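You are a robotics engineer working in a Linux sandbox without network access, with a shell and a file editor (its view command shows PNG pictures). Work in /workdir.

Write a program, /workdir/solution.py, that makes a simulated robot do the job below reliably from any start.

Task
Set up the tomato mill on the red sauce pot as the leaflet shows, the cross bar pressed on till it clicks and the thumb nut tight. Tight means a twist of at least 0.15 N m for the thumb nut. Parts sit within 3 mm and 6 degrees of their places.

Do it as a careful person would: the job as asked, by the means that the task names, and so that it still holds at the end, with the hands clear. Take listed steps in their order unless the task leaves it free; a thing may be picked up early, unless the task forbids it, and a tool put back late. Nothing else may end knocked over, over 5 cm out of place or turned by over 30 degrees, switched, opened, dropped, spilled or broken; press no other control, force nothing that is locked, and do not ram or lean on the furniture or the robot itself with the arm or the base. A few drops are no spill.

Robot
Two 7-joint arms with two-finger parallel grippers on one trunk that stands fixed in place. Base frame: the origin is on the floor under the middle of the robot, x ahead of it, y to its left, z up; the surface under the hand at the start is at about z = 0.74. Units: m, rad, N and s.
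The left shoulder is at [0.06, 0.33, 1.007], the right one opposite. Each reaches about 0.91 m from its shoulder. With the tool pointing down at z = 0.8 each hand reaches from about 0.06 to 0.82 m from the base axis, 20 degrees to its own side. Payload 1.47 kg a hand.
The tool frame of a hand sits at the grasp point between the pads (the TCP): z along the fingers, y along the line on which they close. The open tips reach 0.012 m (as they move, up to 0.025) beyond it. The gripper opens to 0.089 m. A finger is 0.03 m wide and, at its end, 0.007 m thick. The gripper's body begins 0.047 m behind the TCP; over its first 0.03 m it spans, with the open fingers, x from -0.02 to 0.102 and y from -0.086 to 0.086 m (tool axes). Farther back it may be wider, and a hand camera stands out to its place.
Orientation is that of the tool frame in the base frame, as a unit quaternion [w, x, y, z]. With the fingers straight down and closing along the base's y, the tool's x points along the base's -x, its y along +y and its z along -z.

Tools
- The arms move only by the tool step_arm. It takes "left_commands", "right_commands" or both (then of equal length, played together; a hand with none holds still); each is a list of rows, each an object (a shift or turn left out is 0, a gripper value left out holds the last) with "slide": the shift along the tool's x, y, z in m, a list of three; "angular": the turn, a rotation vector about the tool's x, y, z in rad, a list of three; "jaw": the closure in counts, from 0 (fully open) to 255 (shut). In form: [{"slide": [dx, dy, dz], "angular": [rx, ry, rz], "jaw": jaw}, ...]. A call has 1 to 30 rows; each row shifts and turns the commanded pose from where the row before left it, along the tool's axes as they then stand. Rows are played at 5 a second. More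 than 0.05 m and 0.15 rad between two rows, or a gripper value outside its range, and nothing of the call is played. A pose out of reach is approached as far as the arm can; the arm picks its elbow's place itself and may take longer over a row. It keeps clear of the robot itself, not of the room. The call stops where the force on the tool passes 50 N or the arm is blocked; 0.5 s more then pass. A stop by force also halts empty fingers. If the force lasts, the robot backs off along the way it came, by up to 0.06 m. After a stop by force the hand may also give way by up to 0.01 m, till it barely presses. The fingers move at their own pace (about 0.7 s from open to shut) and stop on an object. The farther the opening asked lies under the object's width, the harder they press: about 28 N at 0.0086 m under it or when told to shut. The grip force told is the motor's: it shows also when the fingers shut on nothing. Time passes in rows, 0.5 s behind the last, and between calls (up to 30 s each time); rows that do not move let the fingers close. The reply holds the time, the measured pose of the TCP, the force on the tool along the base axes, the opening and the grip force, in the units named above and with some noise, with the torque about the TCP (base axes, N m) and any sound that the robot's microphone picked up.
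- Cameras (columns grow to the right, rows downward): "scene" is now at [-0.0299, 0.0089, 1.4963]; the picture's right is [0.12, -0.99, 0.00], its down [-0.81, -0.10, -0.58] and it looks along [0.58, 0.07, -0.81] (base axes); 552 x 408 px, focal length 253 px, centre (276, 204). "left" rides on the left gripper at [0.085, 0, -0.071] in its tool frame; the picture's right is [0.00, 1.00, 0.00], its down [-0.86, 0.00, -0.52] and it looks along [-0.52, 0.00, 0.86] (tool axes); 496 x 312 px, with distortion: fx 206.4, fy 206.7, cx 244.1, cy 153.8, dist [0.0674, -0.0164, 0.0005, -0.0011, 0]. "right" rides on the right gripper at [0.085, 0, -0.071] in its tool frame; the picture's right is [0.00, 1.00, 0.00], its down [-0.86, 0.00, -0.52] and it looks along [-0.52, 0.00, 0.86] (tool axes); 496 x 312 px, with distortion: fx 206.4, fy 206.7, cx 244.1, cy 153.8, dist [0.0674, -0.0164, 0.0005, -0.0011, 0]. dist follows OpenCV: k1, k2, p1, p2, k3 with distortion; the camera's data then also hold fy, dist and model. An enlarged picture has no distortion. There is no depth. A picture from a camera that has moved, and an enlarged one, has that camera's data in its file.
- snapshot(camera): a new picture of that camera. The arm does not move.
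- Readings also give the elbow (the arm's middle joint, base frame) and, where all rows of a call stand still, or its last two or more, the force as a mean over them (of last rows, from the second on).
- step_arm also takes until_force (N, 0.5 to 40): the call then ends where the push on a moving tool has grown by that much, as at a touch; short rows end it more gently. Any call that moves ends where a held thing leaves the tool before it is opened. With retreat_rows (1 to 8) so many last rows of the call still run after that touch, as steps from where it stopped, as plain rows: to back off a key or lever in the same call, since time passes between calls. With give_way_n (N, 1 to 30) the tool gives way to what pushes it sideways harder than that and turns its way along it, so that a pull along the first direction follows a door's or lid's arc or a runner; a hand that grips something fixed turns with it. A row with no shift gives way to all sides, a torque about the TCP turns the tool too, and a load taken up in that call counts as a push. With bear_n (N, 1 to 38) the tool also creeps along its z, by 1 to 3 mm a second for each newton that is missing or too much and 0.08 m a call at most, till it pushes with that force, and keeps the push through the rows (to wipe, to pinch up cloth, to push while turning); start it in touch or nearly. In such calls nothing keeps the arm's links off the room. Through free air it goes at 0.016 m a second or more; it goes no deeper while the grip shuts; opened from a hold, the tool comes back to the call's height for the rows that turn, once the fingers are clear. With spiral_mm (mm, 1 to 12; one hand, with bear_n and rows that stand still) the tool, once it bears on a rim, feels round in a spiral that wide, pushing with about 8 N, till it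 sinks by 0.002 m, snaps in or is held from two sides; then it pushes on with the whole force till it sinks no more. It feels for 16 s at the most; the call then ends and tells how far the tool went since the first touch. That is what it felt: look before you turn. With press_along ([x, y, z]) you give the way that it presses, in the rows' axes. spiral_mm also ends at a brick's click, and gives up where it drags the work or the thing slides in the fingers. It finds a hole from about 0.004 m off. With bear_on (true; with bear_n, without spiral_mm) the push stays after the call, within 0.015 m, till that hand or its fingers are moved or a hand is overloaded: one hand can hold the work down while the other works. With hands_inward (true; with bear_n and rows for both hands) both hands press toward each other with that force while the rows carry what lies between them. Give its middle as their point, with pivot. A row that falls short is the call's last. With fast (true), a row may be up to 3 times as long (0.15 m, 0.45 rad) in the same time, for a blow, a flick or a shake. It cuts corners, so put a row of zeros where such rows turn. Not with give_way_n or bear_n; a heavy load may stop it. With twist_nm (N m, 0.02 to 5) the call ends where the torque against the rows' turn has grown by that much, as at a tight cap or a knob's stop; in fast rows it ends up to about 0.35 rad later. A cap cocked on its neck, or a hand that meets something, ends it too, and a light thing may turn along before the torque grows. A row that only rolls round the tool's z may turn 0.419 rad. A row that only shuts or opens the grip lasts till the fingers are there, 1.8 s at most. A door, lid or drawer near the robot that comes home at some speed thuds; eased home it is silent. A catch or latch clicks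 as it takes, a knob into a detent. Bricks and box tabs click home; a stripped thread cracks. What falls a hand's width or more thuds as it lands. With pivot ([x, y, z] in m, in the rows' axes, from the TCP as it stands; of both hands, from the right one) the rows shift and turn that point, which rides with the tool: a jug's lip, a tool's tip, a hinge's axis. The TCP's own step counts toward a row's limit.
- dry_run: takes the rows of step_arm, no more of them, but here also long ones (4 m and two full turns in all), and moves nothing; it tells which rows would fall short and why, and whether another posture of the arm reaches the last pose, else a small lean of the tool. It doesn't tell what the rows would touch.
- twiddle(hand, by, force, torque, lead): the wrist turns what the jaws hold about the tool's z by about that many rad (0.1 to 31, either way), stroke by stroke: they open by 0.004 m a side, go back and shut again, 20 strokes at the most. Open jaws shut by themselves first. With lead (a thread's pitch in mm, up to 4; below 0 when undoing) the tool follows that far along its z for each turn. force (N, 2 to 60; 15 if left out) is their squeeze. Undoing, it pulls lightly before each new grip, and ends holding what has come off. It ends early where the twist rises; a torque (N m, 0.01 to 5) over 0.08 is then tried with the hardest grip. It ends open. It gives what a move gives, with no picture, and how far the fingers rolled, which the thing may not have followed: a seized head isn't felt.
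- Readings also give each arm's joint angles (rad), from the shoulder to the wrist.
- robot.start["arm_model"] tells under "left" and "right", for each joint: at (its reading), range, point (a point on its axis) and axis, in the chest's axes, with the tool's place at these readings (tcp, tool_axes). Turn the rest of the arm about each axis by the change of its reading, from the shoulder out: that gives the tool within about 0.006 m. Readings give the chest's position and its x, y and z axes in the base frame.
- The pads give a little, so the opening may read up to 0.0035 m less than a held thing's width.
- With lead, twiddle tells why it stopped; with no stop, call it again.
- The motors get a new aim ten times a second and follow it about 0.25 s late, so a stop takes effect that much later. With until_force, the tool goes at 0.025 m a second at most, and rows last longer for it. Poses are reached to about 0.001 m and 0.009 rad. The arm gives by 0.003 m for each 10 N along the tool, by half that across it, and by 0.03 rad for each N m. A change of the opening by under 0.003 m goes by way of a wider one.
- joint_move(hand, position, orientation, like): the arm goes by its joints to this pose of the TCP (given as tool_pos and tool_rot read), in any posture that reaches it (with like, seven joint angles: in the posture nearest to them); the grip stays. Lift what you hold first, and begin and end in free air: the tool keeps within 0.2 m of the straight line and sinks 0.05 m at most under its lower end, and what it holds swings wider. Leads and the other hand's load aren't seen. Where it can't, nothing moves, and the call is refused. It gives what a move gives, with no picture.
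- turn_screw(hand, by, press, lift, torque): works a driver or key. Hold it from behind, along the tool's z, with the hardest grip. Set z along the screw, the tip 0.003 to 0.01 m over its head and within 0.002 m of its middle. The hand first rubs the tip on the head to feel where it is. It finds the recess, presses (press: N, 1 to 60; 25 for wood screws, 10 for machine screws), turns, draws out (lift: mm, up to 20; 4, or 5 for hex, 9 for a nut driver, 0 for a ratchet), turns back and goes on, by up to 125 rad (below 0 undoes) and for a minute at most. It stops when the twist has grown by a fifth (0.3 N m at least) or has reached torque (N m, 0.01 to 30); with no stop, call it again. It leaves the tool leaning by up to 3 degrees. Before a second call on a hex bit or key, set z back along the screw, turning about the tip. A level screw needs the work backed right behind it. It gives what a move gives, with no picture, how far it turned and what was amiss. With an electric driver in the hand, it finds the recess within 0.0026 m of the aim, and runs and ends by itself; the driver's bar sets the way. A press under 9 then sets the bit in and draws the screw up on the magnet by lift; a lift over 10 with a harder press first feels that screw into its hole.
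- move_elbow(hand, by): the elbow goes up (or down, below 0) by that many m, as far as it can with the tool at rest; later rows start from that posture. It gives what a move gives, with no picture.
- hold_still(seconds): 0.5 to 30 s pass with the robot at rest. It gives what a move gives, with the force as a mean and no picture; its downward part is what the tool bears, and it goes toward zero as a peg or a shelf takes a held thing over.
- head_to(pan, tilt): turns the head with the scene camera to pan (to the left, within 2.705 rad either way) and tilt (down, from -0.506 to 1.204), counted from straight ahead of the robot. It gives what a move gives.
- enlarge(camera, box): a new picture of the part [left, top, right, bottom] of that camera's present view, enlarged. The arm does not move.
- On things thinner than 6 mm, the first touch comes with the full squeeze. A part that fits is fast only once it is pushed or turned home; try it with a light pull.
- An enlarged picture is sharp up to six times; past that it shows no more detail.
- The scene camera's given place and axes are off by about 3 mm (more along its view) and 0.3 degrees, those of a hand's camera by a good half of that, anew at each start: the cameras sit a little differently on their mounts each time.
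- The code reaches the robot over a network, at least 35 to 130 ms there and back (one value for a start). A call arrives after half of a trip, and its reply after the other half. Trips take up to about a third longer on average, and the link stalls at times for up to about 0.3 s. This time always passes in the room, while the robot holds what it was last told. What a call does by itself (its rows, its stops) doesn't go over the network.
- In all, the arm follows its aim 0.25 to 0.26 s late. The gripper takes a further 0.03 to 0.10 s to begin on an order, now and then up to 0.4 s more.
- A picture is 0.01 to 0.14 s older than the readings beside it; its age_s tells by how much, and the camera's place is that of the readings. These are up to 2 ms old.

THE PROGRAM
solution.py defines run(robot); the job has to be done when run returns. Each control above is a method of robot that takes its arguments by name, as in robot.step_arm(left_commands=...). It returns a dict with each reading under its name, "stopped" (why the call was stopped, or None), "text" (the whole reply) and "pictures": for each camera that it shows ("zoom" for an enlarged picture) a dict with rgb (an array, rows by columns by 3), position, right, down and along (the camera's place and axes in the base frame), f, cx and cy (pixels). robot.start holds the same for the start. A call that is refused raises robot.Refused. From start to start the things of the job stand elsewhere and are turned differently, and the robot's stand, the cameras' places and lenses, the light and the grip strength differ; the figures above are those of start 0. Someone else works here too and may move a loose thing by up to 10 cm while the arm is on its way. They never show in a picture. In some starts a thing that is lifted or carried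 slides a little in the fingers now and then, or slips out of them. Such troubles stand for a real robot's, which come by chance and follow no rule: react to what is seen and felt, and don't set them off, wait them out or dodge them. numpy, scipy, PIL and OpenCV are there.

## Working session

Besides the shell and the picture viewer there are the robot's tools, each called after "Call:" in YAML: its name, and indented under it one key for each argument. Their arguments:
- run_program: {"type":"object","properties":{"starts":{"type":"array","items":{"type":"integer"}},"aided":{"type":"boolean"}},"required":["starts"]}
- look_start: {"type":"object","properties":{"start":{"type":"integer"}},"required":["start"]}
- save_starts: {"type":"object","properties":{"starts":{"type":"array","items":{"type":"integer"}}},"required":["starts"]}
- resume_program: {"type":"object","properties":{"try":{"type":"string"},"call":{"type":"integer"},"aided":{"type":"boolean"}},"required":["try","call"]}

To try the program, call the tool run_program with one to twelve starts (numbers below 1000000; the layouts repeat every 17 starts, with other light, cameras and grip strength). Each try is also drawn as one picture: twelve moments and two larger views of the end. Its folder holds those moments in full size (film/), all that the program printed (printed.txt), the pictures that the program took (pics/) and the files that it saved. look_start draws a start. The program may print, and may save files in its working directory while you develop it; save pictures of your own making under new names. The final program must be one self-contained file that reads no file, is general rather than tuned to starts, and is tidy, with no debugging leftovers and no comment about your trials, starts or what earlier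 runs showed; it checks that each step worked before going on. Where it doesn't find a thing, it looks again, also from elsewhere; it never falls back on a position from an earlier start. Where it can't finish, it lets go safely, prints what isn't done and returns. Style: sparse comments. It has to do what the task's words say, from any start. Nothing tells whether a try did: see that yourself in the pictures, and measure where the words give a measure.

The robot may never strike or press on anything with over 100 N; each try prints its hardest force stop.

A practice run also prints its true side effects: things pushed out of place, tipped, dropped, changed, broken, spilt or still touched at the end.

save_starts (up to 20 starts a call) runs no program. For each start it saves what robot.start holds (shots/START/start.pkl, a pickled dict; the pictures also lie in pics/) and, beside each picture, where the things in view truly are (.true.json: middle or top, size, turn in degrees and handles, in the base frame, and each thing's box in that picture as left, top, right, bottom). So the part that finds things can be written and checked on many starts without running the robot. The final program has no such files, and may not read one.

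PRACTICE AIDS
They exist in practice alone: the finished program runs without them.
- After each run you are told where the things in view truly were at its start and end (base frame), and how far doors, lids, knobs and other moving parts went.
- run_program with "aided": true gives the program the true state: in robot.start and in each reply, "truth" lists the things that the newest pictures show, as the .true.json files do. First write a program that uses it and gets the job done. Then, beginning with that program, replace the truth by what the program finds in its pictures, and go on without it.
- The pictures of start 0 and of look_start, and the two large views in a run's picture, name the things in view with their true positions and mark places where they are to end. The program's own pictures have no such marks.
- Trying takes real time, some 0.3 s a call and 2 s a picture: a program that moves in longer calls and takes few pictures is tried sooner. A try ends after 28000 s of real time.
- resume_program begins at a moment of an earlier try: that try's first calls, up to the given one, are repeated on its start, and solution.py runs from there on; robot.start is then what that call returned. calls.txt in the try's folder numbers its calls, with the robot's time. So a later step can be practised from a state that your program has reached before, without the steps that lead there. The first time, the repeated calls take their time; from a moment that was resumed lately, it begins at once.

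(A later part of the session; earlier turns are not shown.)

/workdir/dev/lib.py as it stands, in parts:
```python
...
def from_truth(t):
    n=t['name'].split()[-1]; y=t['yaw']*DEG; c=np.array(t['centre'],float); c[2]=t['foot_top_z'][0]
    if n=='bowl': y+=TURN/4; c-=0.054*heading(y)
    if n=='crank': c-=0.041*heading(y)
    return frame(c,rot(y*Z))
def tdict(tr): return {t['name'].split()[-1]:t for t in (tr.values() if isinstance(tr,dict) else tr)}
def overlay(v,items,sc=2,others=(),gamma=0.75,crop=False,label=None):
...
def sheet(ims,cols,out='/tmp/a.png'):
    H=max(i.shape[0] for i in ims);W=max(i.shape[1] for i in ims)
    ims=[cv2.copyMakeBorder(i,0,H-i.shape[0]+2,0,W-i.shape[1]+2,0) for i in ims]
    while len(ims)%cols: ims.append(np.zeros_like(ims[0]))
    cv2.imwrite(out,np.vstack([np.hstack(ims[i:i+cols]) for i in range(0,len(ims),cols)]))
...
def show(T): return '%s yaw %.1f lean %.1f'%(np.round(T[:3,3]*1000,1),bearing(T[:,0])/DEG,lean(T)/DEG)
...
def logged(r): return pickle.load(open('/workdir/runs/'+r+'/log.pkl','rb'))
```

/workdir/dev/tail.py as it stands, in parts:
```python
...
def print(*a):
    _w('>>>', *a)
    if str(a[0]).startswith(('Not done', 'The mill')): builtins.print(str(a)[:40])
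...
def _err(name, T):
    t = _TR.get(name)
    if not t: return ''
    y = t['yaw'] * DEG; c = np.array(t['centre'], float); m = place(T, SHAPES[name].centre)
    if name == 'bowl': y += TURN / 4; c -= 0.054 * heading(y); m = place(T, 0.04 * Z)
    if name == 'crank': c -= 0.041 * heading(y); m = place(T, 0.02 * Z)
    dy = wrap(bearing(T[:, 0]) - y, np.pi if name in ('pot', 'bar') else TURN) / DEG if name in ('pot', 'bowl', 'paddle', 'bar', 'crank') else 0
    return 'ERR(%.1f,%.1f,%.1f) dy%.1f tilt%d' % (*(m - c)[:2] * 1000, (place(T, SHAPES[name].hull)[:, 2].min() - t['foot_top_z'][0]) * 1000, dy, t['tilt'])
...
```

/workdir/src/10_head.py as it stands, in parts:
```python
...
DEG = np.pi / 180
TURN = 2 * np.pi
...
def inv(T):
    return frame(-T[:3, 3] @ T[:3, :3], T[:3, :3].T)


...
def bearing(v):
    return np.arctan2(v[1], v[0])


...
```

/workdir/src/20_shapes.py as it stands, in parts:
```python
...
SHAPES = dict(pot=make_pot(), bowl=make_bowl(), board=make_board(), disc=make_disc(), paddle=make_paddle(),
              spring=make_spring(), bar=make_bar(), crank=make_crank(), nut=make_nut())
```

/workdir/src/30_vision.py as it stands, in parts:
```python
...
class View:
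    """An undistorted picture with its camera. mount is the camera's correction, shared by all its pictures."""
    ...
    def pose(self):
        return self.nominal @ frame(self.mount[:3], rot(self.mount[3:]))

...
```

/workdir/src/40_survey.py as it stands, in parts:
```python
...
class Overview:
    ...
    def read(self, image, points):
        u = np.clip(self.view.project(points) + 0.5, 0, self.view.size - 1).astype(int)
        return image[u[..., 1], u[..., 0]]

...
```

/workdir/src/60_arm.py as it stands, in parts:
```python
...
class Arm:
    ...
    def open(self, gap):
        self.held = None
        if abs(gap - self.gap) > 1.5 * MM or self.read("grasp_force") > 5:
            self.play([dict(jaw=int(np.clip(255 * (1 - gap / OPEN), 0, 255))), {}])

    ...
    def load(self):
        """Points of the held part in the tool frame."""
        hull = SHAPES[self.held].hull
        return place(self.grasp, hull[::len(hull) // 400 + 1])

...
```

```bash
cd /workdir; cat runs/025_start50/log.txt | cut -c1-220 | head -150
```

```text
    #1 joint_move l t3.6 p[300.0, 420.2, 1280.3] F[-0.3, 0.2, 0.5] M[0.01, 0.02, -0.01] gap 88.7 q3 -0.01 
    #2 step_arm r t5.0 p[373.1, -289.6, 1161.8] F[-0.3, 0.5, -0.7] M[-0.01, 0.0, 0.01] gap 88.8 q3 0.64 
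    #3 joint_move r t9.0 p[300.5, -309.9, 1299.3] F[-0.3, 0.3, 0.1] M[0.01, -0.04, 0.01] gap 88.8 q3 -0.00 
    #4 head_to r t10.1 p[300.4, -309.8, 1299.4] F[0.3, -0.1, 0.4] M[-0.01, -0.01, 0.01] gap 88.8 q3 0.00 
9 SURVEY [ 0.15  -0.525  0.598] cpu20 
      pot (541.1,82.6,740.0) y175.4 l0.0 ERR(8.4,4.4,-0.0) dy-0.6 tilt0 
      bowl (492.1,368.4,739.8) y17.9 l0.0 ERR(10.4,7.1,0.0) dy-0.1 tilt0 
      board (663.0,-245.7,740.0) y-101.2 l0.0  
      disc (446.7,-145.9,740.0) y-1.9 l0.1 ERR(8.7,3.1,-0.1) dy0.0 tilt0 
      paddle (724.4,-345.8,740.0) y-4.6 l2.4 ERR(11.0,2.8,2.5) dy1.4 tilt3 
      bar (445.0,-404.8,740.0) y166.6 l0.4 ERR(9.0,3.2,-0.7) dy0.6 tilt0 
      crank (448.6,-260.3,740.0) y-135.8 l0.3 ERR(8.0,3.3,-0.1) dy0.2 tilt0 
      nut (649.6,-478.1,740.1) y3.1 l0.1 ERR(10.6,2.9,0.0) dy0.0 tilt0 
      spring (528.1,-436.5,748.2) y-131.8 l90.2 ERR(20.6,-5.5,-8.0) dy0.0 tilt0
9 -- install bowl call 13
    #14 joint_move l t33.7 p[516.5, 379.3, 961.8] F[-0.2, -0.2, -0.2] M[0.01, -0.01, 0.01] gap 88.7 q3 0.02 
    #16 joint_move l t36.5 p[483.2, 412.0, 951.5] F[-0.3, 0.2, -0.2] M[0.03, -0.01, 0.0] gap 88.7 q3 0.03 
    #18 joint_move l t40.9 p[485.8, 343.8, 949.1] F[0.3, 0.3, 0.6] M[-0.02, 0.03, 0.01] gap 88.7 q3 -0.02 
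    #20 joint_move l t45.4 p[601.6, 425.7, 949.6] F[-0.6, 0.4, 0.7] M[-0.01, 0.03, 0.0] gap 88.7 q3 -0.03 
45 MATCH#0 bowl ok [0.85 0.78 0.75 0.78] (483.9,363.4,740.3) y17.8 l0.2 ERR(2.3,2.1,0.3) dy-0.2 tilt0 cpu5 [ 0.   0.5  1.9  0.4  0.5 -1.2]
45 -- bring_pot call 21
    #22 joint_move l t52.2 p[513.4, 71.2, 980.3] F[0.1, 0.1, -0.7] M[-0.04, -0.02, 0.0] gap 88.7 q3 0.07 
    #24 joint_move l t55.1 p[485.9, 98.4, 973.0] F[0.4, -0.3, 1.0] M[0.0, 0.02, -0.03] gap 88.7 q3 0.11 
55 MATCH#1 pot ok [0.69 0.66] (533.7,79.1,740.0) y175.1 l0.1 ERR(1.1,0.8,-0.1) dy-0.9 tilt0 cpu2 
    #26 joint_move l t59.8 p[509.0, 366.0, 961.7] F[0.2, 0.0, -0.9] M[-0.02, 0.02, -0.01] gap 88.7 q3 0.01 
    #28 joint_move l t62.5 p[523.9, 320.6, 954.0] F[-0.1, -0.1, -0.2] M[0.0, 0.03, 0.02] gap 88.7 q3 -0.05 
62 MATCH#2 bowl ok [0.86 0.81] (483.7,363.3,740.0) y17.8 l0.2 ERR(2.1,2.1,0.1) dy-0.2 tilt0 cpu2 
62 PLAN bowl  tilt 25 pitch 25 yaw 80 gap 18 q [ 0.01  0.72  0.    1.25 -0.07  1.6   1.41] cpu0
    #30 step_arm l t66.2 p[523.9, 320.5, 953.9] F[0.6, -0.5, 0.8] M[0.01, 0.0, -0.01] gap 18.6 q3 -0.05 
    #31 joint_move l t68.8 p[603.8, 342.6, 875.4] F[0.1, 0.2, -0.6] M[-0.02, 0.0, 0.0] gap 18.6 q3 -0.03 
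    #33 step_arm l t70.0 p[603.5, 341.9, 876.1] F[-0.4, -1.2, -0.6] M[0.0, -0.02, 0.0] gap 18.6 q3 -0.03 
    #34 step_arm l t73.6 p[574.4, 347.3, 812.7] F[-0.1, 0.1, -0.2] M[0.04, 0.0, -0.01] gap 18.6 q3 -0.04 
    #35 step_arm l t75.0 p[573.8, 347.2, 813.0] F[-0.6, -0.1, 2.0] M[0.15, 0.54, 0.02] gap 4.8 q3 -0.04 
75 GRASP#3 bowl ok [0.86 0.81 0.67] (483.7,363.2,740.1) y17.8 l0.2 ERR(2.1,2.0,0.2) dy-0.2 tilt0 gap 4.8
    #36 step_arm l t77.0 p[574.1, 346.3, 841.6] F[0.1, 0.0, -3.8] M[-0.08, -0.21, 0.01] gap 4.8 q3 -0.04 
77 HAND#4 bowl ok [0.33, 0.57, 0.53, 0.56] d [-0.9  0.1  2.7] [-2.1 -0.2  0.8] (484.1,361.9,763.7) y17.0 l1.9 ERR(-0.4,1.3,2.5) dy-0.0 tilt2 cpu1
77 -- put_on bowl call 37
    #38 joint_move l t79.9 p[575.0, 347.0, 949.5] F[0.4, 0.2, -4.5] M[-0.08, -0.23, -0.01] gap 4.8 q3 -0.05 
    #39 joint_move l t84.3 p[454.4, 129.1, 943.7] F[1.3, 0.5, -4.0] M[0.23, 0.18, -0.02] gap 4.8 q3 -0.03 
84 BASE#5 pot ok [0.64] (534.4,79.6,740.3) y175.1 l0.2 ERR(1.6,1.3,0.0) dy-0.9 tilt0 gap 4.8
84 HAND#6 bowl ok [0.45, 0.53, 0.53, 0.54] d [-1.2  0.3 -1.3] [-0.2 -1.8 -0.1] (534.5,83.3,868.9) y175.9 l1.5 ERR(0.4,1.0,-0.5) dy-0.1 tilt1 cpu2
    #42 step_arm l t87.0 p[455.0, 128.0, 943.5] F[-1.2, 0.1, -5.2] M[0.21, 0.19, -0.01] gap 4.8 q3 -0.07 
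    #43 step_arm l t90.0 p[454.4, 129.2, 892.1] F[0.4, 0.4, -4.2] M[0.19, 0.21, 0.01] gap 4.8 q3 -0.13 
90 HAND#7 bowl ok [0.58, 0.58, 0.58, 0.49] d [ 0.1  0.1 -0.2] [ 0.1  0.1 -0.1] (533.1,80.4,818.1) y175.1 l0.1 ERR(0.4,0.1,0.3) dy0.1 tilt1 cpu2
    #45 step_arm l t92.4 p[454.5, 129.2, 892.3] F[0.4, 1.0, -4.8] M[0.22, 0.2, 0.01] gap 4.8 q3 -0.13 
92 -- insert call 45
    #46 step_arm l t93.7 p[455.6, 127.9, 891.9] F[-0.1, -0.1, -3.6] M[0.17, 0.19, 0.0] gap 4.8 q3 -0.13 
    #47 step_arm l t94.9 p[454.7, 127.8, 892.5] F[0.5, -0.3, -4.0] M[0.2, 0.16, 0.0] gap 4.8 q3 -0.13 
    #48 step_arm l t95.7 p[455.3, 128.2, 890.7] F[0.8, 0.7, -3.7] M[0.2, 0.17, 0.0] gap 4.8 q3 -0.13 
    #49 step_arm l t96.5 p[455.4, 127.6, 888.6] F[0.3, -0.1, -4.8] M[0.22, 0.16, 0.01] gap 4.8 q3 -0.13 
    #50 step_arm l t97.4 p[454.5, 128.0, 885.8] F[-0.4, 0.0, -4.6] M[0.17, 0.17, 0.07] gap 4.8 q3 -0.14 
    #51 step_arm l t98.2 p[455.0, 126.8, 883.3] F[-0.7, 0.1, -4.3] M[0.2, 0.16, -0.04] gap 4.8 q3 -0.14 
    #52 step_arm l t99.1 p[453.9, 127.2, 881.4] F[0.1, 0.2, -4.3] M[0.2, 0.2, 0.0] gap 4.8 q3 -0.14 
    #53 step_arm l t100.6 p[453.7, 126.4, 879.2] F[0.8, 0.3, -4.1] M[0.21, 0.18, 0.0] gap 4.8 q3 -0.15 
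    #54 step_arm l t101.4 p[454.4, 126.9, 877.9] F[0.2, -0.6, -3.4] M[0.19, 0.14, 0.01] gap 4.8 q3 -0.15 
    #55 step_arm l t102.8 p[454.4, 127.0, 877.9] F[0.6, 0.1, 0.1] M[0.01, -0.05, -0.01] gap 16.1 q3 -0.15 
    #56 step_arm l t105.6 p[454.6, 127.0, 943.7] F[0.4, -0.5, 0.2] M[0.03, -0.02, 0.04] gap 16.1 q3 -0.08 
    #57 joint_move l t107.7 p[528.8, 107.2, 1064.1] F[-0.4, 0.5, 0.1] M[-0.03, -0.04, 0.02] gap 16.1 q3 -0.05 
    #60 joint_move l t110.7 p[482.7, 116.4, 1054.9] F[0.3, -0.6, -0.5] M[-0.02, -0.02, -0.03] gap 16.1 q3 -0.04 
111 MATCH#8 bowl ok [0.82 0.72] (538.0,74.9,804.7) y175.3 l0.2 ERR(-1.9,1.6,0.8) dy0.3 tilt0 cpu1 
111 MATCH#9 pot ok [0.27 0.39] (535.8,80.9,740.0) y174.3 l0.1 ERR(3.1,2.7,-0.1) dy-1.7 tilt0 cpu0 
111 >>> setback: the bowl does not sit in its place
111 -- back_off call 62
111 -- install bowl call 62
111 -- bring_pot call 62
    #63 joint_move l t113.8 p[515.1, 105.4, 979.4] F[0.1, -0.1, 0.7] M[-0.01, -0.03, 0.01] gap 16.1 q3 0.03 
    #65 joint_move l t116.6 p[542.6, 133.0, 973.3] F[-0.1, -0.2, -0.1] M[0.0, 0.01, -0.01] gap 16.1 q3 0.01 
117 MATCH#10 pot FAIL [0.08 0.17] (513.5,83.6,740.0) y179.9 l0.0 ERR(-19.1,5.5,-0.0) dy3.9 tilt0 cpu2 
117 >>> the pot is not where it was expected: looking further
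    #67 joint_move l t121.4 p[300.0, 420.0, 1280.2] F[-0.5, -0.3, 0.1] M[-0.02, -0.03, 0.0] gap 16.1 q3 0.00 
    #68 head_to r t122.5 p[300.4, -309.8, 1299.4] F[-0.1, -0.6, -0.2] M[-0.02, 0.0, 0.0] gap 88.8 q3 0.00 
121 SIGHT#11 pot ['(540.4,82.4,740.0) y-163.1 l0.0ERR(7.8,4.4,-0.0) dy20.9 tilt0'] cpu1
121 REFUSED joint_move it found no way there; nothing moved
    #79 step_arm l t130.9 p[514.6, 95.6, 979.0] F[-0.2, 0.2, -0.8] M[0.0, 0.01, 0.01] gap 16.1 q3 0.53 
    #81 joint_move l t133.8 p[478.9, 83.9, 970.9] F[-0.7, 0.3, 1.2] M[0.04, -0.01, 0.0] gap 16.1 q3 0.00 
134 MATCH#12 pot FAIL [0.05 0.34] (541.7,102.4,740.0) y-100.0 l0.0 ERR(8.9,24.7,-0.0) dy84.0 tilt0 cpu3 
134 >>> the pot is not where it was expected: looking further
    #83 joint_move l t139.0 p[691.3, 368.8, 1002.2] F[0.2, 0.2, -0.1] M[0.02, -0.01, -0.01] gap 16.1 q3 -0.01 
139 SIGHT#13 pot ['(533.1,79.4,740.0) y4.2 l0.0ERR(-0.3,1.5,-0.0) dy8.2 tilt0', '(489.6,28.6,740.0) y88.7 l0.0ERR(-43.6,-49.8,-0.0) dy-87.3 tilt0'] cpu1
    #89 joint_move l t142.8 p[525.7, 106.6, 979.5] F[-0.4, -0.6, 0.1] M[0.01, 0.01, 0.0] gap 16.1 q3 0.10 
    #91 joint_move l t145.7 p[488.2, 114.4, 972.0] F[0.1, 0.2, -0.2] M[0.0, 0.01, -0.02] gap 16.1 q3 0.06 
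146 MATCH#14 pot FAIL [0.03 0.31] (556.4,95.9,740.0) y55.8 l0.0 ERR(23.1,17.6,-0.0) dy59.8 tilt0 cpu2 
146 >>> the pot is not where it was expected: looking further
    #93 joint_move l t151.3 p[476.5, 56.0, 979.3] F[-0.4, 0.4, -0.6] M[0.04, 0.0, -0.01] gap 16.1 q3 0.17 
146 POSTURE [ 0.49 -0.07  0.    2.17  0.34  0.83 -1.28] [0.316, -0.073, 0.175, 2.169, 0.361, 0.834, -1.297]
    #95 joint_move l t154.1 p[503.3, 83.1, 972.2] F[0.6, 0.2, -0.1] M[0.01, 0.01, 0.01] gap 16.1 q3 0.17 
151 POSTURE [ 0.41 -0.02  0.    2.13  0.37  0.85  0.2 ] [0.239, -0.024, 0.173, 2.131, 0.37, 0.848, 0.192]
154 MATCH#15 pot FAIL [0.09 0.1 ] (500.4,41.4,740.0) y-110.2 l0.0 ERR(-32.3,-36.3,-0.0) dy73.8 tilt0 cpu3 
154 >>> the pot is not where it was expected: looking further
    #97 joint_move l t158.7 p[402.1, 346.3, 1002.3] F[-0.5, 0.3, 0.2] M[-0.02, 0.02, 0.0] gap 16.1 q3 -0.02 
159 SIGHT#16 pot ['(534.0,80.4,740.0) y169.0 l0.0ERR(1.4,2.1,-0.0) dy-7.0 tilt0'] cpu1
    #103 joint_move l t162.3 p[508.4, 93.4, 979.6] F[1.3, -0.7, -0.1] M[0.0, 0.01, -0.02] gap 16.1 q3 0.02 
    #105 joint_move l t165.1 p[472.7, 81.5, 970.6] F[-0.3, -0.3, 0.2] M[0.01, -0.01, -0.03] gap 16.1 q3 -0.05 
165 MATCH#17 pot FAIL [0.08 0.22] (556.6,61.2,740.0) y49.0 l0.0 ERR(23.3,-17.0,-0.0) dy53.0 tilt0 cpu2 
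165 >>> the pot is not where it was expected: looking further
    #107 joint_move l t169.7 p[691.5, 116.3, 1002.6] F[-0.7, 0.0, -1.2] M[-0.04, 0.0, 0.0] gap 16.1 q3 -0.00 
170 SIGHT#18 pot ['(533.9,78.0,740.0) y-4.1 l0.0ERR(0.5,0.2,-0.0) dy-0.1 tilt0', '(870.4,481.4,740.0) y-96.3 l0.0ERR(337.6,403.8,-0.0) dy87.7 tilt0'] cpu1
    #113 joint_move l t173.1 p[527.1, 106.7, 980.4] F[0.2, -0.6, -1.2] M[0.02, -0.02, 0.0] gap 16.1 q3 0.05 
    #115 joint_move l t176.0 p[489.9, 115.2, 972.1] F[-0.9, -0.1, 0.1] M[-0.06, -0.04, 0.0] gap 16.1 q3 0.02 
176 MATCH#19 pot FAIL [0.04 0.35] (556.2,96.6,740.0) y48.5 l0.0 ERR(22.9,18.4,-0.0) dy52.5 tilt0 cpu3 
176 >>> the pot is not where it was expected: looking further
    #117 joint_move l t181.7 p[799.4, 521.5, 960.1] F[-0.2, 0.4, 0.4] M[-0.03, -0.02, 0.0] gap 16.1 q3 0.01 
    #119 joint_move l t184.7 p[804.2, 447.2, 964.6] F[-0.2, 0.4, -0.3] M[0.0, -0.05, -0.02] gap 16.1 q3 -0.02 
185 MATCH#20 pot FAIL [0.13 0.18] (884.8,490.8,740.0) y-88.7 l0.0 ERR(351.9,413.2,0.0) dy-84.7 tilt0 cpu2 
185 >>> the pot is not where it was expected: looking further
    #121 joint_move l t189.9 p[403.4, 208.7, 979.0] F[-1.5, -0.3, -0.2] M[-0.02, -0.03, -0.01] gap 16.1 q3 0.00 
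190 SIGHT#21 pot ['(533.0,78.6,740.0) y177.7 l0.0ERR(0.4,0.4,-0.0) dy1.7 tilt0'] cpu1
    #127 joint_move l t193.5 p[526.9, 107.2, 979.3] F[0.0, 0.5, 0.4] M[0.0, -0.01, -0.03] gap 16.1 q3 0.04 
    #129 joint_move l t196.4 p[489.0, 115.5, 971.8] F[-0.2, -0.5, 0.6] M[-0.02, 0.01, -0.03] gap 16.1 q3 0.01 
196 MATCH#22 pot FAIL [0.02 0.35] (556.1,95.9,740.0) y54.3 l0.0 ERR(22.8,17.6,-0.0) dy58.3 tilt0 cpu2 
196 >>> the pot is not where it was expected: looking further
196 >>> setback: the pot is nowhere to be seen
196 -- back_off call 130
    #131 step_arm l t200.3 p[489.0, 116.1, 992.5] F[0.8, 0.3, 0.9] M[-0.02, -0.05, 0.0] gap 16.1 q3 0.01 
200 -- install bowl call 131
200 -- bring_pot call 131
    #132 joint_move l t203.7 p[300.0, 420.3, 1279.9] F[-0.6, -0.6, -0.3] M[-0.01, 0.03, -0.01] gap 16.1 q3 0.01 
    #133 head_to r t204.8 p[300.4, -309.8, 1299.4] F[0.0, -1.3, 0.9] M[0.0, 0.03, 0.0] gap 88.8 q3 0.00 
204 SIGHT#23 pot ['(540.4,82.4,740.0) y-163.3 l0.0ERR(7.8,4.4,-0.0) dy20.7 tilt0'] cpu1
    #143 joint_move l t210.8 p[514.8, 94.8, 980.0] F[-0.3, -0.3, -0.7] M[-0.01, -0.01, 0.02] gap 16.1 q3 0.03 
    #145 joint_move l t213.6 p[504.1, 132.4, 970.9] F[0.3, -0.1, -0.1] M[-0.04, 0.02, 0.0] gap 16.1 q3 0.03 
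214 MATCH#24 pot FAIL [0.06 0.34] (562.1,62.0,740.0) y132.3 l0.0 ERR(29.3,-16.4,-0.0) dy-43.7 tilt0 cpu2 
214 >>> the pot is not where it was expected: looking further
    #147 joint_move l t218.6 p[668.1, 351.7, 1000.8] F[-0.2, 0.7, 0.5] M[0.01, -0.01, -0.01] gap 16.1 q3 -0.02 
219 SIGHT#25 pot ['(940.3,500.3,740.0) y-158.2 l0.0ERR(407.7,422.3,-0.0) dy25.8 tilt0'] cpu1
    #153 joint_move l t223.2 p[860.3, 479.5, 960.4] F[-0.1, 0.0, -0.8] M[-0.04, -0.03, -0.03] gap 16.1 q3 0.02 
    #155 joint_move l t225.9 p[837.3, 507.6, 946.0] F[0.0, 0.5, 0.4] M[0.0, 0.01, 0.02] gap 16.1 q3 -0.02 
226 MATCH#26 pot FAIL [0.13 0.15] (943.7,501.8,740.0) y84.0 l0.0 ERR(410.5,423.5,0.0) dy88.0 tilt0 cpu2 
226 >>> the pot is not where it was expected: looking further
    #157 joint_move l t230.8 p[416.3, 324.4, 1001.6] F[0.1, 0.1, 0.4] M[0.02, 0.0, 0.01] gap 16.1 q3 0.02 
231 SIGHT#27 pot ['(533.4,80.4,740.0) y168.8 l0.0ERR(0.7,2.2,-0.0) dy-7.2 tilt0', '(536.4,45.5,740.0) y129.9 l0.0ERR(3.6,-32.9,-0.0) dy-46.1 tilt0'] cpu1
    #163 joint_move l t234.6 p[505.2, 68.3, 979.5] F[-0.1, 0.2, 0.6] M[0.01, 0.01, 0.0] gap 16.1 q3 0.06 
    #165 joint_move l t237.5 p[478.5, 96.1, 972.2] F[0.2, -0.2, 0.0] M[0.03, 0.01, 0.01] gap 16.1 q3 0.12 
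238 MATCH#28 pot ok [0.31 0.53] (534.0,78.9,740.0) y-74.5 l0.0 ERR(1.0,1.3,-0.0) dy-70.5 tilt0 cpu2 
    #167 joint_move l t242.2 p[451.9, 86.5, 1026.2] F[0.6, -1.0, 0.4] M[0.02, 0.01, -0.02] gap 16.1 q3 -0.02 
    #169 joint_move l t244.9 p[442.5, 40.1, 1019.3] F[-0.5, -0.6, -0.7] M[-0.01, 0.0, -0.04] gap 16.1 q3 -0.06 
245 MATCH#29 bowl FAIL [0.16 0.14] (541.5,83.2,740.0) y170.4 l0.2 ERR(1.6,9.9,-64.0) dy-4.6 tilt0 cpu2 
245 >>> the bowl is not where it was expected: looking further
    #171 joint_move l t249.5 p[299.7, 419.8, 1280.2] F[-0.9, 0.3, 0.2] M[-0.02, 0.0, 0.0] gap 16.1 q3 0.00 
    #172 head_to r t250.6 p[300.4, -309.8, 1299.4] F[-0.3, -0.3, -0.1] M[0.01, 0.03, -0.03] gap 88.8 q3 0.00 
250 SIGHT#30 bowl ['(944.6,-82.4,739.8) y-79.6 l0.0ERR(404.8,-155.7,-64.0) dy105.4 tilt0'] cpu6
    #182 joint_move l t262.3 p[830.9, -91.4, 905.3] F[-1.3, 0.0, -0.2] M[-0.02, 0.01, 0.0] gap 16.1 q3 0.00 
    #184 joint_move l t264.4 p[827.3, -16.0, 929.9] F[0.5, 0.0, 0.1] M[0.0, 0.0, -0.02] gap 16.1 q3 0.02 
264 MATCH#31 bowl FAIL [0.06 0.17] (969.3,-70.9,739.8) y-83.2 l0.0 ERR(429.5,-144.2,-64.0) dy101.8 tilt0 cpu2 
264 >>> the bowl is not where it was expected: looking further
    #186 joint_move l t268.4 p[682.2, 348.5, 1002.0] F[0.6, 0.5, 0.0] M[0.01, 0.01, 0.01] gap 16.1 q3 -0.01 
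268 SIGHT#32 bowl ['(417.9,532.8,739.8) y-45.2 l0.0ERR(-121.9,459.5,-64.0) dy139.8 tilt0'] cpu7
    #192 joint_move l t278.1 p[427.2, 487.9, 960.7] F[-0.4, -0.7, -0.5] M[0.03, -0.03, -0.01] gap 16.1 q3 -0.01 
    #194 joint_move l t281.0 p[418.9, 441.8, 951.6] F[-0.1, 0.3, 0.1] M[0.0, -0.02, 0.02] gap 16.1 q3 0.01 
281 MATCH#33 bowl FAIL [0.06 0.03] (426.3,536.7,739.8) y-43.2 l0.0 ERR(-113.5,463.4,-64.0) dy141.8 tilt0 cpu2 
```

```bash
cd /workdir; export OMP_NUM_THREADS=1 OPENBLAS_NUM_THREADS=1; cat > /tmp/t1.py <<'E'
exec(open('/workdir/dev/lib.py').read())
def recs(r):
    f=open('/workdir/runs/'+r+'/rec.pkl','rb'); out=[]
    while True:
        try: out.append(pickle.load(f))
        except EOFError: return out
R=recs('025_start50')
print(R[0]['truth']['bowl']); print(R[0]['truth']['pot'])
for r in ('020_start17','021_start29','023_start17'):
    try:
        L=logged(r); print(r,type(L),len(L), (L[-1].keys() if isinstance(L[-1],dict) else [type(x) for x in L[-1]]) if isinstance(L,list) else L.keys())
    except Exception as e: print(r,e)
E
python3 /tmp/t1.py; tail -25 runs/020_start17/printed.txt | cut -c1-250
```

```text
{'name': 'mill bowl', 'centre': [0.533, 0.378, 0.788], 'size': [0.226, 0.301, 0.097], 'yaw': -72.0, 'tilt': 0, 'foot_top_z': [0.74, 0.837]}
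{'name': 'sauce pot', 'centre': [0.533, 0.078, 0.79], 'size': [0.249, 0.18, 0.1], 'yaw': -4.0, 'tilt': 0, 'foot_top_z': [0.74, 0.84]}
020_start17 <class 'list'> 11 [<class 'str'>, <class 'str'>, <class 'dict'>, <class 'dict'>, <class 'list'>]
021_start29 [Errno 2] No such file or directory: '/workdir/runs/021_start29/log.pkl'
023_start17 <class 'list'> 35 [<class 'str'>, <class 'str'>, <class 'dict'>, <class 'dict'>, <class 'list'>]
t: 430.6
left_tool_pos: [0.5458, 0.1459, 0.9406]
left_tool_rot: [0.337, 0.638, -0.37, 0.586]
left_wrist_force: [0.4, 0.8, 0.2]
left_mean force: [0.06, 0.1, -0.24]
left_wrist_torque: [0.02, -0.04, 0.01]
left_finger_gap: 0.0
left_grasp_force: 17.7
left_joint angles: [-0.105, 0.159, 0.087, 2.461, 1.972, 1.237, -2.674]
left_elbow: [0.1548, 0.3352, 1.2901]
right_tool_pos: [0.5906, 0.0605, 0.9454]
right_tool_rot: [-0.012, 0.974, -0.227, -0.012]
right_wrist_force: [-0.6, -0.3, -0.3]
right_mean force: [0.16, -0.17, -0.03]
right_wrist_torque: [0.0, 0.0, 0.03]
right_finger_gap: 0.0378
right_grasp_force: 0.0
right_joint angles: [0.609, 0.712, 0.024, 1.089, 0.019, 1.339, 1.08]
right_elbow: [0.2505, -0.1964, 1.1939]
chest position: [-0.0, -0.0001, 1.007]
chest axes: [[1.0, 0.0, 0.0], [0.0, 1.0, 0.0], [0.0, 0.0, 1.0]]
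head pan, tilt: [0.124, 0.955]
fingers rolled: 6.545
strokes: 5
stopped: the twist at the wrist rose to the torque asked for
```

```bash
cd /workdir; export OMP_NUM_THREADS=1 OPENBLAS_NUM_THREADS=1; cat >> dev/lib.py <<'E'
def recs(r):
    f=open(glob.glob('/workdir/runs/'+r+'*/rec.pkl')[0],'rb'); out=[]
    while True:
        try: out.append(pickle.load(f))
        except EOFError: return out
def views_of(rec,mount=None):
    m=rec['views'][0]['mount'].copy() if mount is None else mount; out=[]
    for d in rec['views']:
        R=d['nominal']; out.append(View(dict(rgb=cv2.imdecode(d['png'],1),f=d['f'],cx=d['middle'][0],cy=d['middle'][1],position=R[:3,3],right=R[:3,0],down=R[:3,1],along=R[:3,2]),m,d['fingers']))
    return out
E
cat > /tmp/t1.py <<'E'
exec(open('/workdir/dev/lib.py').read())
for r in ('020_start17','023_start17'):
  L=logged(r)
  for e in L[-3:]:
    TR=tdict(e[4])
    print(r,e[0],{k:(t['centre'],t['yaw'],t['size']) for k,t in TR.items() if k in('bowl','disc','pot','nut','bar')})
ims=[]
for s in (36,50,51):
    R=recs('025_start%d'%s); r=R[0]; V=views_of(r); t=r['truth']['bowl']
    y=t['yaw']*DEG+TURN/4
    d=(np.array(t['centre'])-r['T'][:3,3])
    print(s,show(r['T']),'truth centre in bowl frame',d@r['T'][:3,:3]*1000, V[0].mount*1000)
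    print([np.round(v.pose[:3,3]*1000) for v in V],[round(bearing(v.pose[:3,0])/DEG) for v in V])
    if s==50: ims=[overlay(v,[(SHAPES['bowl'],r['T'])],1.6) for v in V]
sheet(ims,2)
E
rm -f /tmp/a.png; python3 /tmp/t1.py
```

```text
020_start17 hole {'pot': ([0.592, 0.063, 0.79], -6.0, [0.249, 0.18, 0.1]), 'bowl': ([0.54, 0.069, 0.852], 82.0, [0.226, 0.301, 0.097]), 'disc': ([0.591, 0.061, 0.819], 78.0, [0.116, 0.116, 0.022]), 'bar': ([0.592, 0.062, 0.892], 83.0, [0.226, 0.024, 0.008]), 'nut': ([0.591, 0.062, 0.93], -8.0, [0.026, 0.026, 0.019])}
020_start17 hole {'pot': ([0.592, 0.063, 0.79], -6.0, [0.249, 0.18, 0.1]), 'bowl': ([0.54, 0.069, 0.852], 83.0, [0.226, 0.301, 0.097]), 'disc': ([0.591, 0.061, 0.819], 78.0, [0.116, 0.116, 0.022]), 'bar': ([0.592, 0.062, 0.892], 83.0, [0.226, 0.024, 0.008]), 'nut': ([0.591, 0.062, 0.929], -159.0, [0.026, 0.026, 0.019])}
020_start17 hole {'pot': ([0.592, 0.063, 0.79], -6.0, [0.249, 0.18, 0.1]), 'bowl': ([0.539, 0.068, 0.852], 83.0, [0.226, 0.301, 0.097]), 'disc': ([0.59, 0.061, 0.819], 79.0, [0.116, 0.116, 0.022]), 'bar': ([0.591, 0.062, 0.892], 83.0, [0.226, 0.024, 0.008]), 'nut': ([0.591, 0.062, 0.928], 135.0, [0.026, 0.026, 0.019])}
023_start17 bar_table {'pot': ([0.592, 0.063, 0.79], -6.0, [0.249, 0.18, 0.1]), 'bowl': ([0.451, 0.38, 0.788], 61.0, [0.226, 0.301, 0.097]), 'disc': ([0.363, -0.127, 0.751], 100.0, [0.116, 0.116, 0.022]), 'bar': ([0.402, -0.346, 0.744], 26.0, [0.226, 0.024, 0.008]), 'nut': ([0.549, -0.225, 0.75], 4.0, [0.026, 0.026, 0.019])}
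023_start17 bar_hand {'pot': ([0.592, 0.063, 0.79], -6.0, [0.249, 0.18, 0.1]), 'bowl': ([0.451, 0.38, 0.788], 61.0, [0.226, 0.301, 0.097]), 'disc': ([0.363, -0.127, 0.751], 100.0, [0.116, 0.116, 0.022]), 'bar': ([0.451, -0.13, 1.059], 0.0, [0.226, 0.024, 0.008]), 'nut': ([0.549, -0.225, 0.75], 4.0, [0.026, 0.026, 0.019])}
023_start17 bar_side {'pot': ([0.592, 0.063, 0.79], -6.0, [0.249, 0.18, 0.1]), 'bowl': ([0.451, 0.38, 0.788], 61.0, [0.226, 0.301, 0.097]), 'disc': ([0.363, -0.127, 0.751], 100.0, [0.116, 0.116, 0.022]), 'bar': ([0.45, -0.118, 1.063], 2.0, [0.226, 0.024, 0.008]), 'nut': ([0.549, -0.225, 0.75], 4.0, [0.026, 0.026, 0.019])}
36 [590.  353.1 739.8] yaw 41.9 lean 0.1 truth centre in bowl frame [51.7059 -0.8267 48.1904] [ 2.0573 -0.3299  4.5256  0.8066  1.9603 -1.1006]
[array([ 652.,  378., 1052.]), array([ 543.,  497., 1017.]), array([ 542.,  264., 1008.]), array([454., 335., 986.])] [-90, 0, 180, 92]
50 [483.9 363.4 740.3] yaw 17.8 lean 0.2 truth centre in bowl frame [51.1459 -1.1823 47.8739] [ 0.0456  0.5491  1.9269  0.4475  0.4933 -1.231 ]
[array([ 572.,  377., 1056.]), array([ 459.,  494., 1020.]), array([ 463.,  258., 1011.]), array([ 625.,  513., 1012.])] [-90, 0, 180, 0]
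51 [496.9 356.4 740.3] yaw 151.1 lean 0.2 truth centre in bowl frame [51.4409  1.4852 47.858 ] [ 1.0651 -1.795   3.7125 -1.0304 -0.6467 -0.8555]
[array([ 478.,  372., 1054.]), array([ 321.,  325., 1015.]), array([ 440.,  531., 1011.]), array([446., 206., 987.])] [-120, 150, -30, -117]
```

View /tmp/a.png

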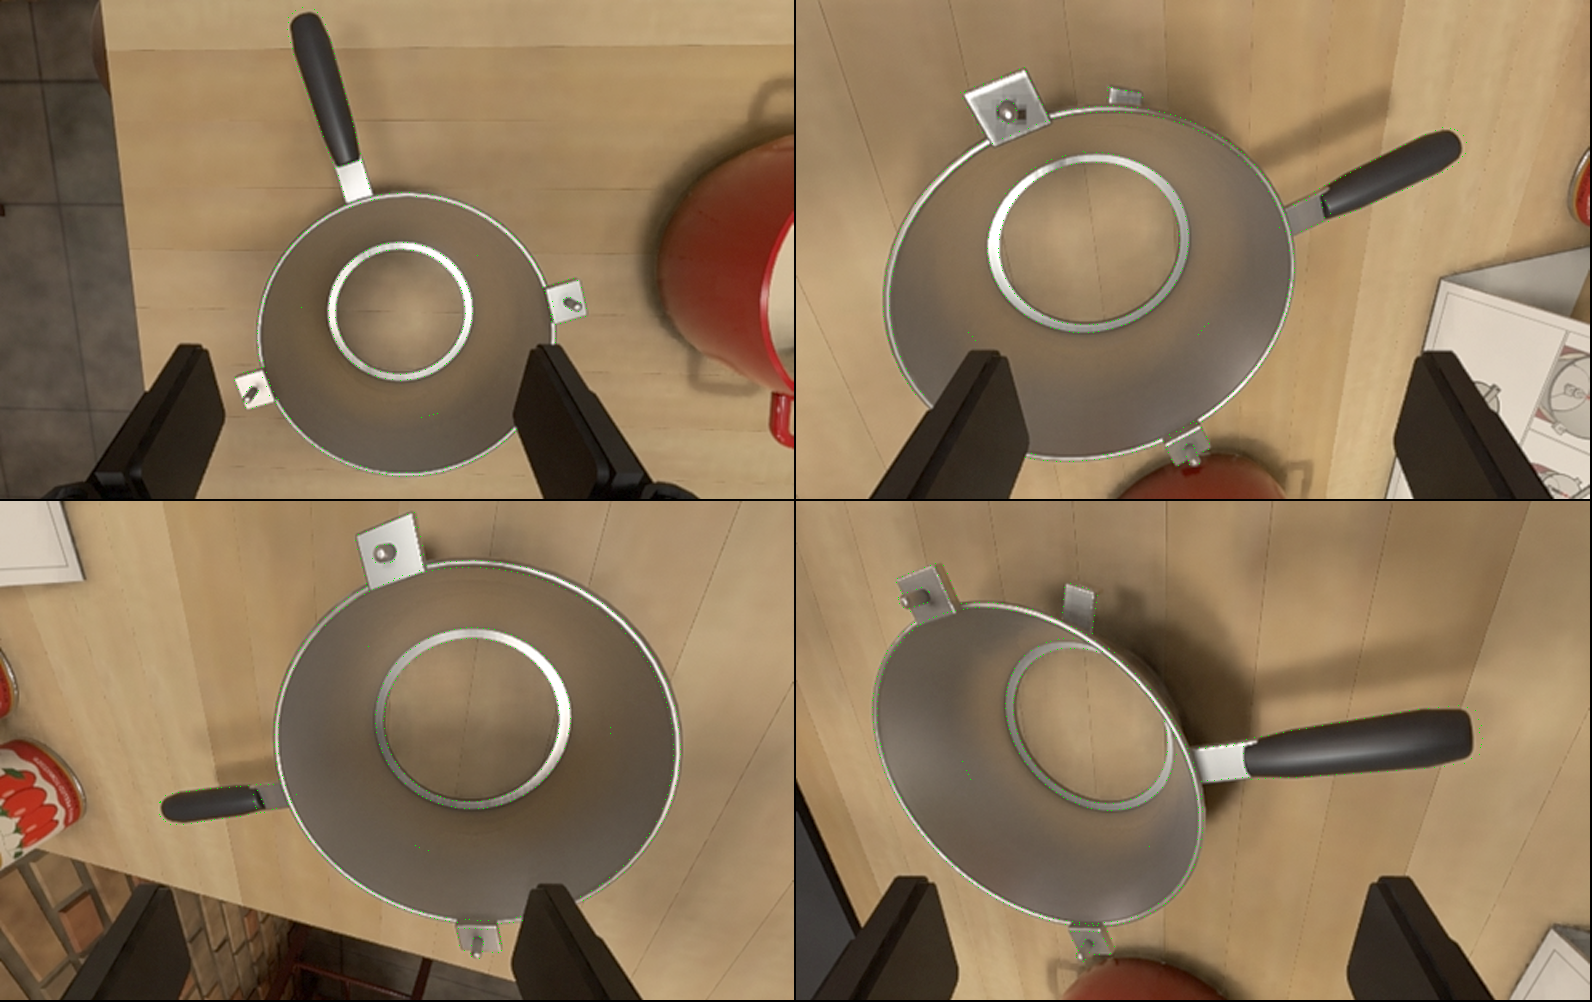

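```bash
cd /workdir; sed -i 's/0\.054\*heading/0.052*heading/' dev/lib.py; sed -i 's/0\.054 \* heading/0.052 * heading/' dev/tail.py; grep -n -B3 -A1 "GRASP" runs/025_start36/log.txt | cut -c1-260 | head -14; python3 - <<'E'
exec(open('/workdir/dev/lib.py').read())
for r in recs('025_start36'):
    if r['kind']=='GRASP':
        G=inv(r['T'])@r['tool']; print(G.round(4)); print(r['truth']['pot'],show(r['T'])); break
E
ls runs/025_start36/film | head -20
```

```text
25-    #26 joint_move l t58.6 p[525.4, 58.0, 905.0] F[-0.2, 0.3, -0.8] M[0.0, 0.02, 0.0] gap 21.8 q3 0.03 
26-    #28 step_arm l t59.7 p[525.3, 58.2, 905.2] F[0.4, -0.1, 0.6] M[0.03, -0.01, 0.0] gap 21.8 q3 0.03 
27-    #29 step_arm l t63.4 p[524.6, 58.7, 841.5] F[-0.5, 0.5, 0.0] M[0.01, 0.02, 0.02] gap 22.0 q3 0.03 ["stopped in row 16 (left hand): the force on the tool changed by as much as was asked; the commanded pose now lies on the row's line, as far along as t"]
28:63 GRASP#2 pot the hand met something on its way to the pot [0.79 0.54 0.46] (609.7,80.7,739.8) y179.7 l0.0 ERR(0.1,0.6,-0.3) dy-0.3 tilt0 gap 22.0
29-63 >>> setback: the hand met something on its way to the pot
--
37-    #35 joint_move l t77.0 p[524.6, 60.3, 905.2] F[-0.6, 0.3, 0.4] M[0.05, 0.0, 0.02] gap 21.5 q3 0.03 
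38-    #37 step_arm l t78.1 p[524.6, 60.4, 905.4] F[0.1, 0.2, 0.6] M[-0.02, 0.0, -0.03] gap 21.5 q3 0.03 
39-    #38 step_arm l t81.8 p[523.9, 59.1, 841.4] F[-0.2, 0.6, -0.1] M[0.01, 0.02, 0.0] gap 21.9 q3 0.03 ["stopped in row 15 (left hand): the force on the tool changed by as much as was asked; the commanded pose now lies on the row's line, as far along as t"]
40:82 GRASP#4 pot the hand met something on its way to the pot [0.73 0.33 0.51] (609.6,81.3,739.8) y179.0 l0.0 ERR(-0.0,1.1,-0.2) dy-1.0 tilt0 gap 21.9
41-82 >>> setback: the hand met something on its way to the pot
--
49-    #44 joint_move l t95.7 p[525.0, 57.2, 905.3] F[0.2, -0.2, 0.2] M[-0.03, 0.03, 0.04] gap 21.6 q3 0.02 
50-    #46 step_arm l t96.8 p[525.1, 57.4, 905.5] F[-0.2, 0.8, 0.2] M[0.0, 0.0, -0.01] gap 21.6 q3 0.02 
[[-0.2629  0.9648 -0.0018  0.085 ]
 [ 0.9648  0.2629  0.0009  0.0225]
 [ 0.0014 -0.0015 -1.      0.1017]
 [ 0.      0.      0.      1.    ]]
{'name': 'sauce pot', 'centre': [0.61, 0.08, 0.79], 'size': [0.249, 0.18, 0.1], 'yaw': 0.0, 'tilt': 0, 'foot_top_z': [0.74, 0.84]} [609.7  80.7 739.8] yaw 179.7 lean 0.0
00_0s.png
01_9s.png
02_31s.png
03_49s.png
04_56s.png
05_69s.png
06_77s.png
07_96s.png
08_105s.png
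09_123s.png
10_132s.png
11_141s.png
```

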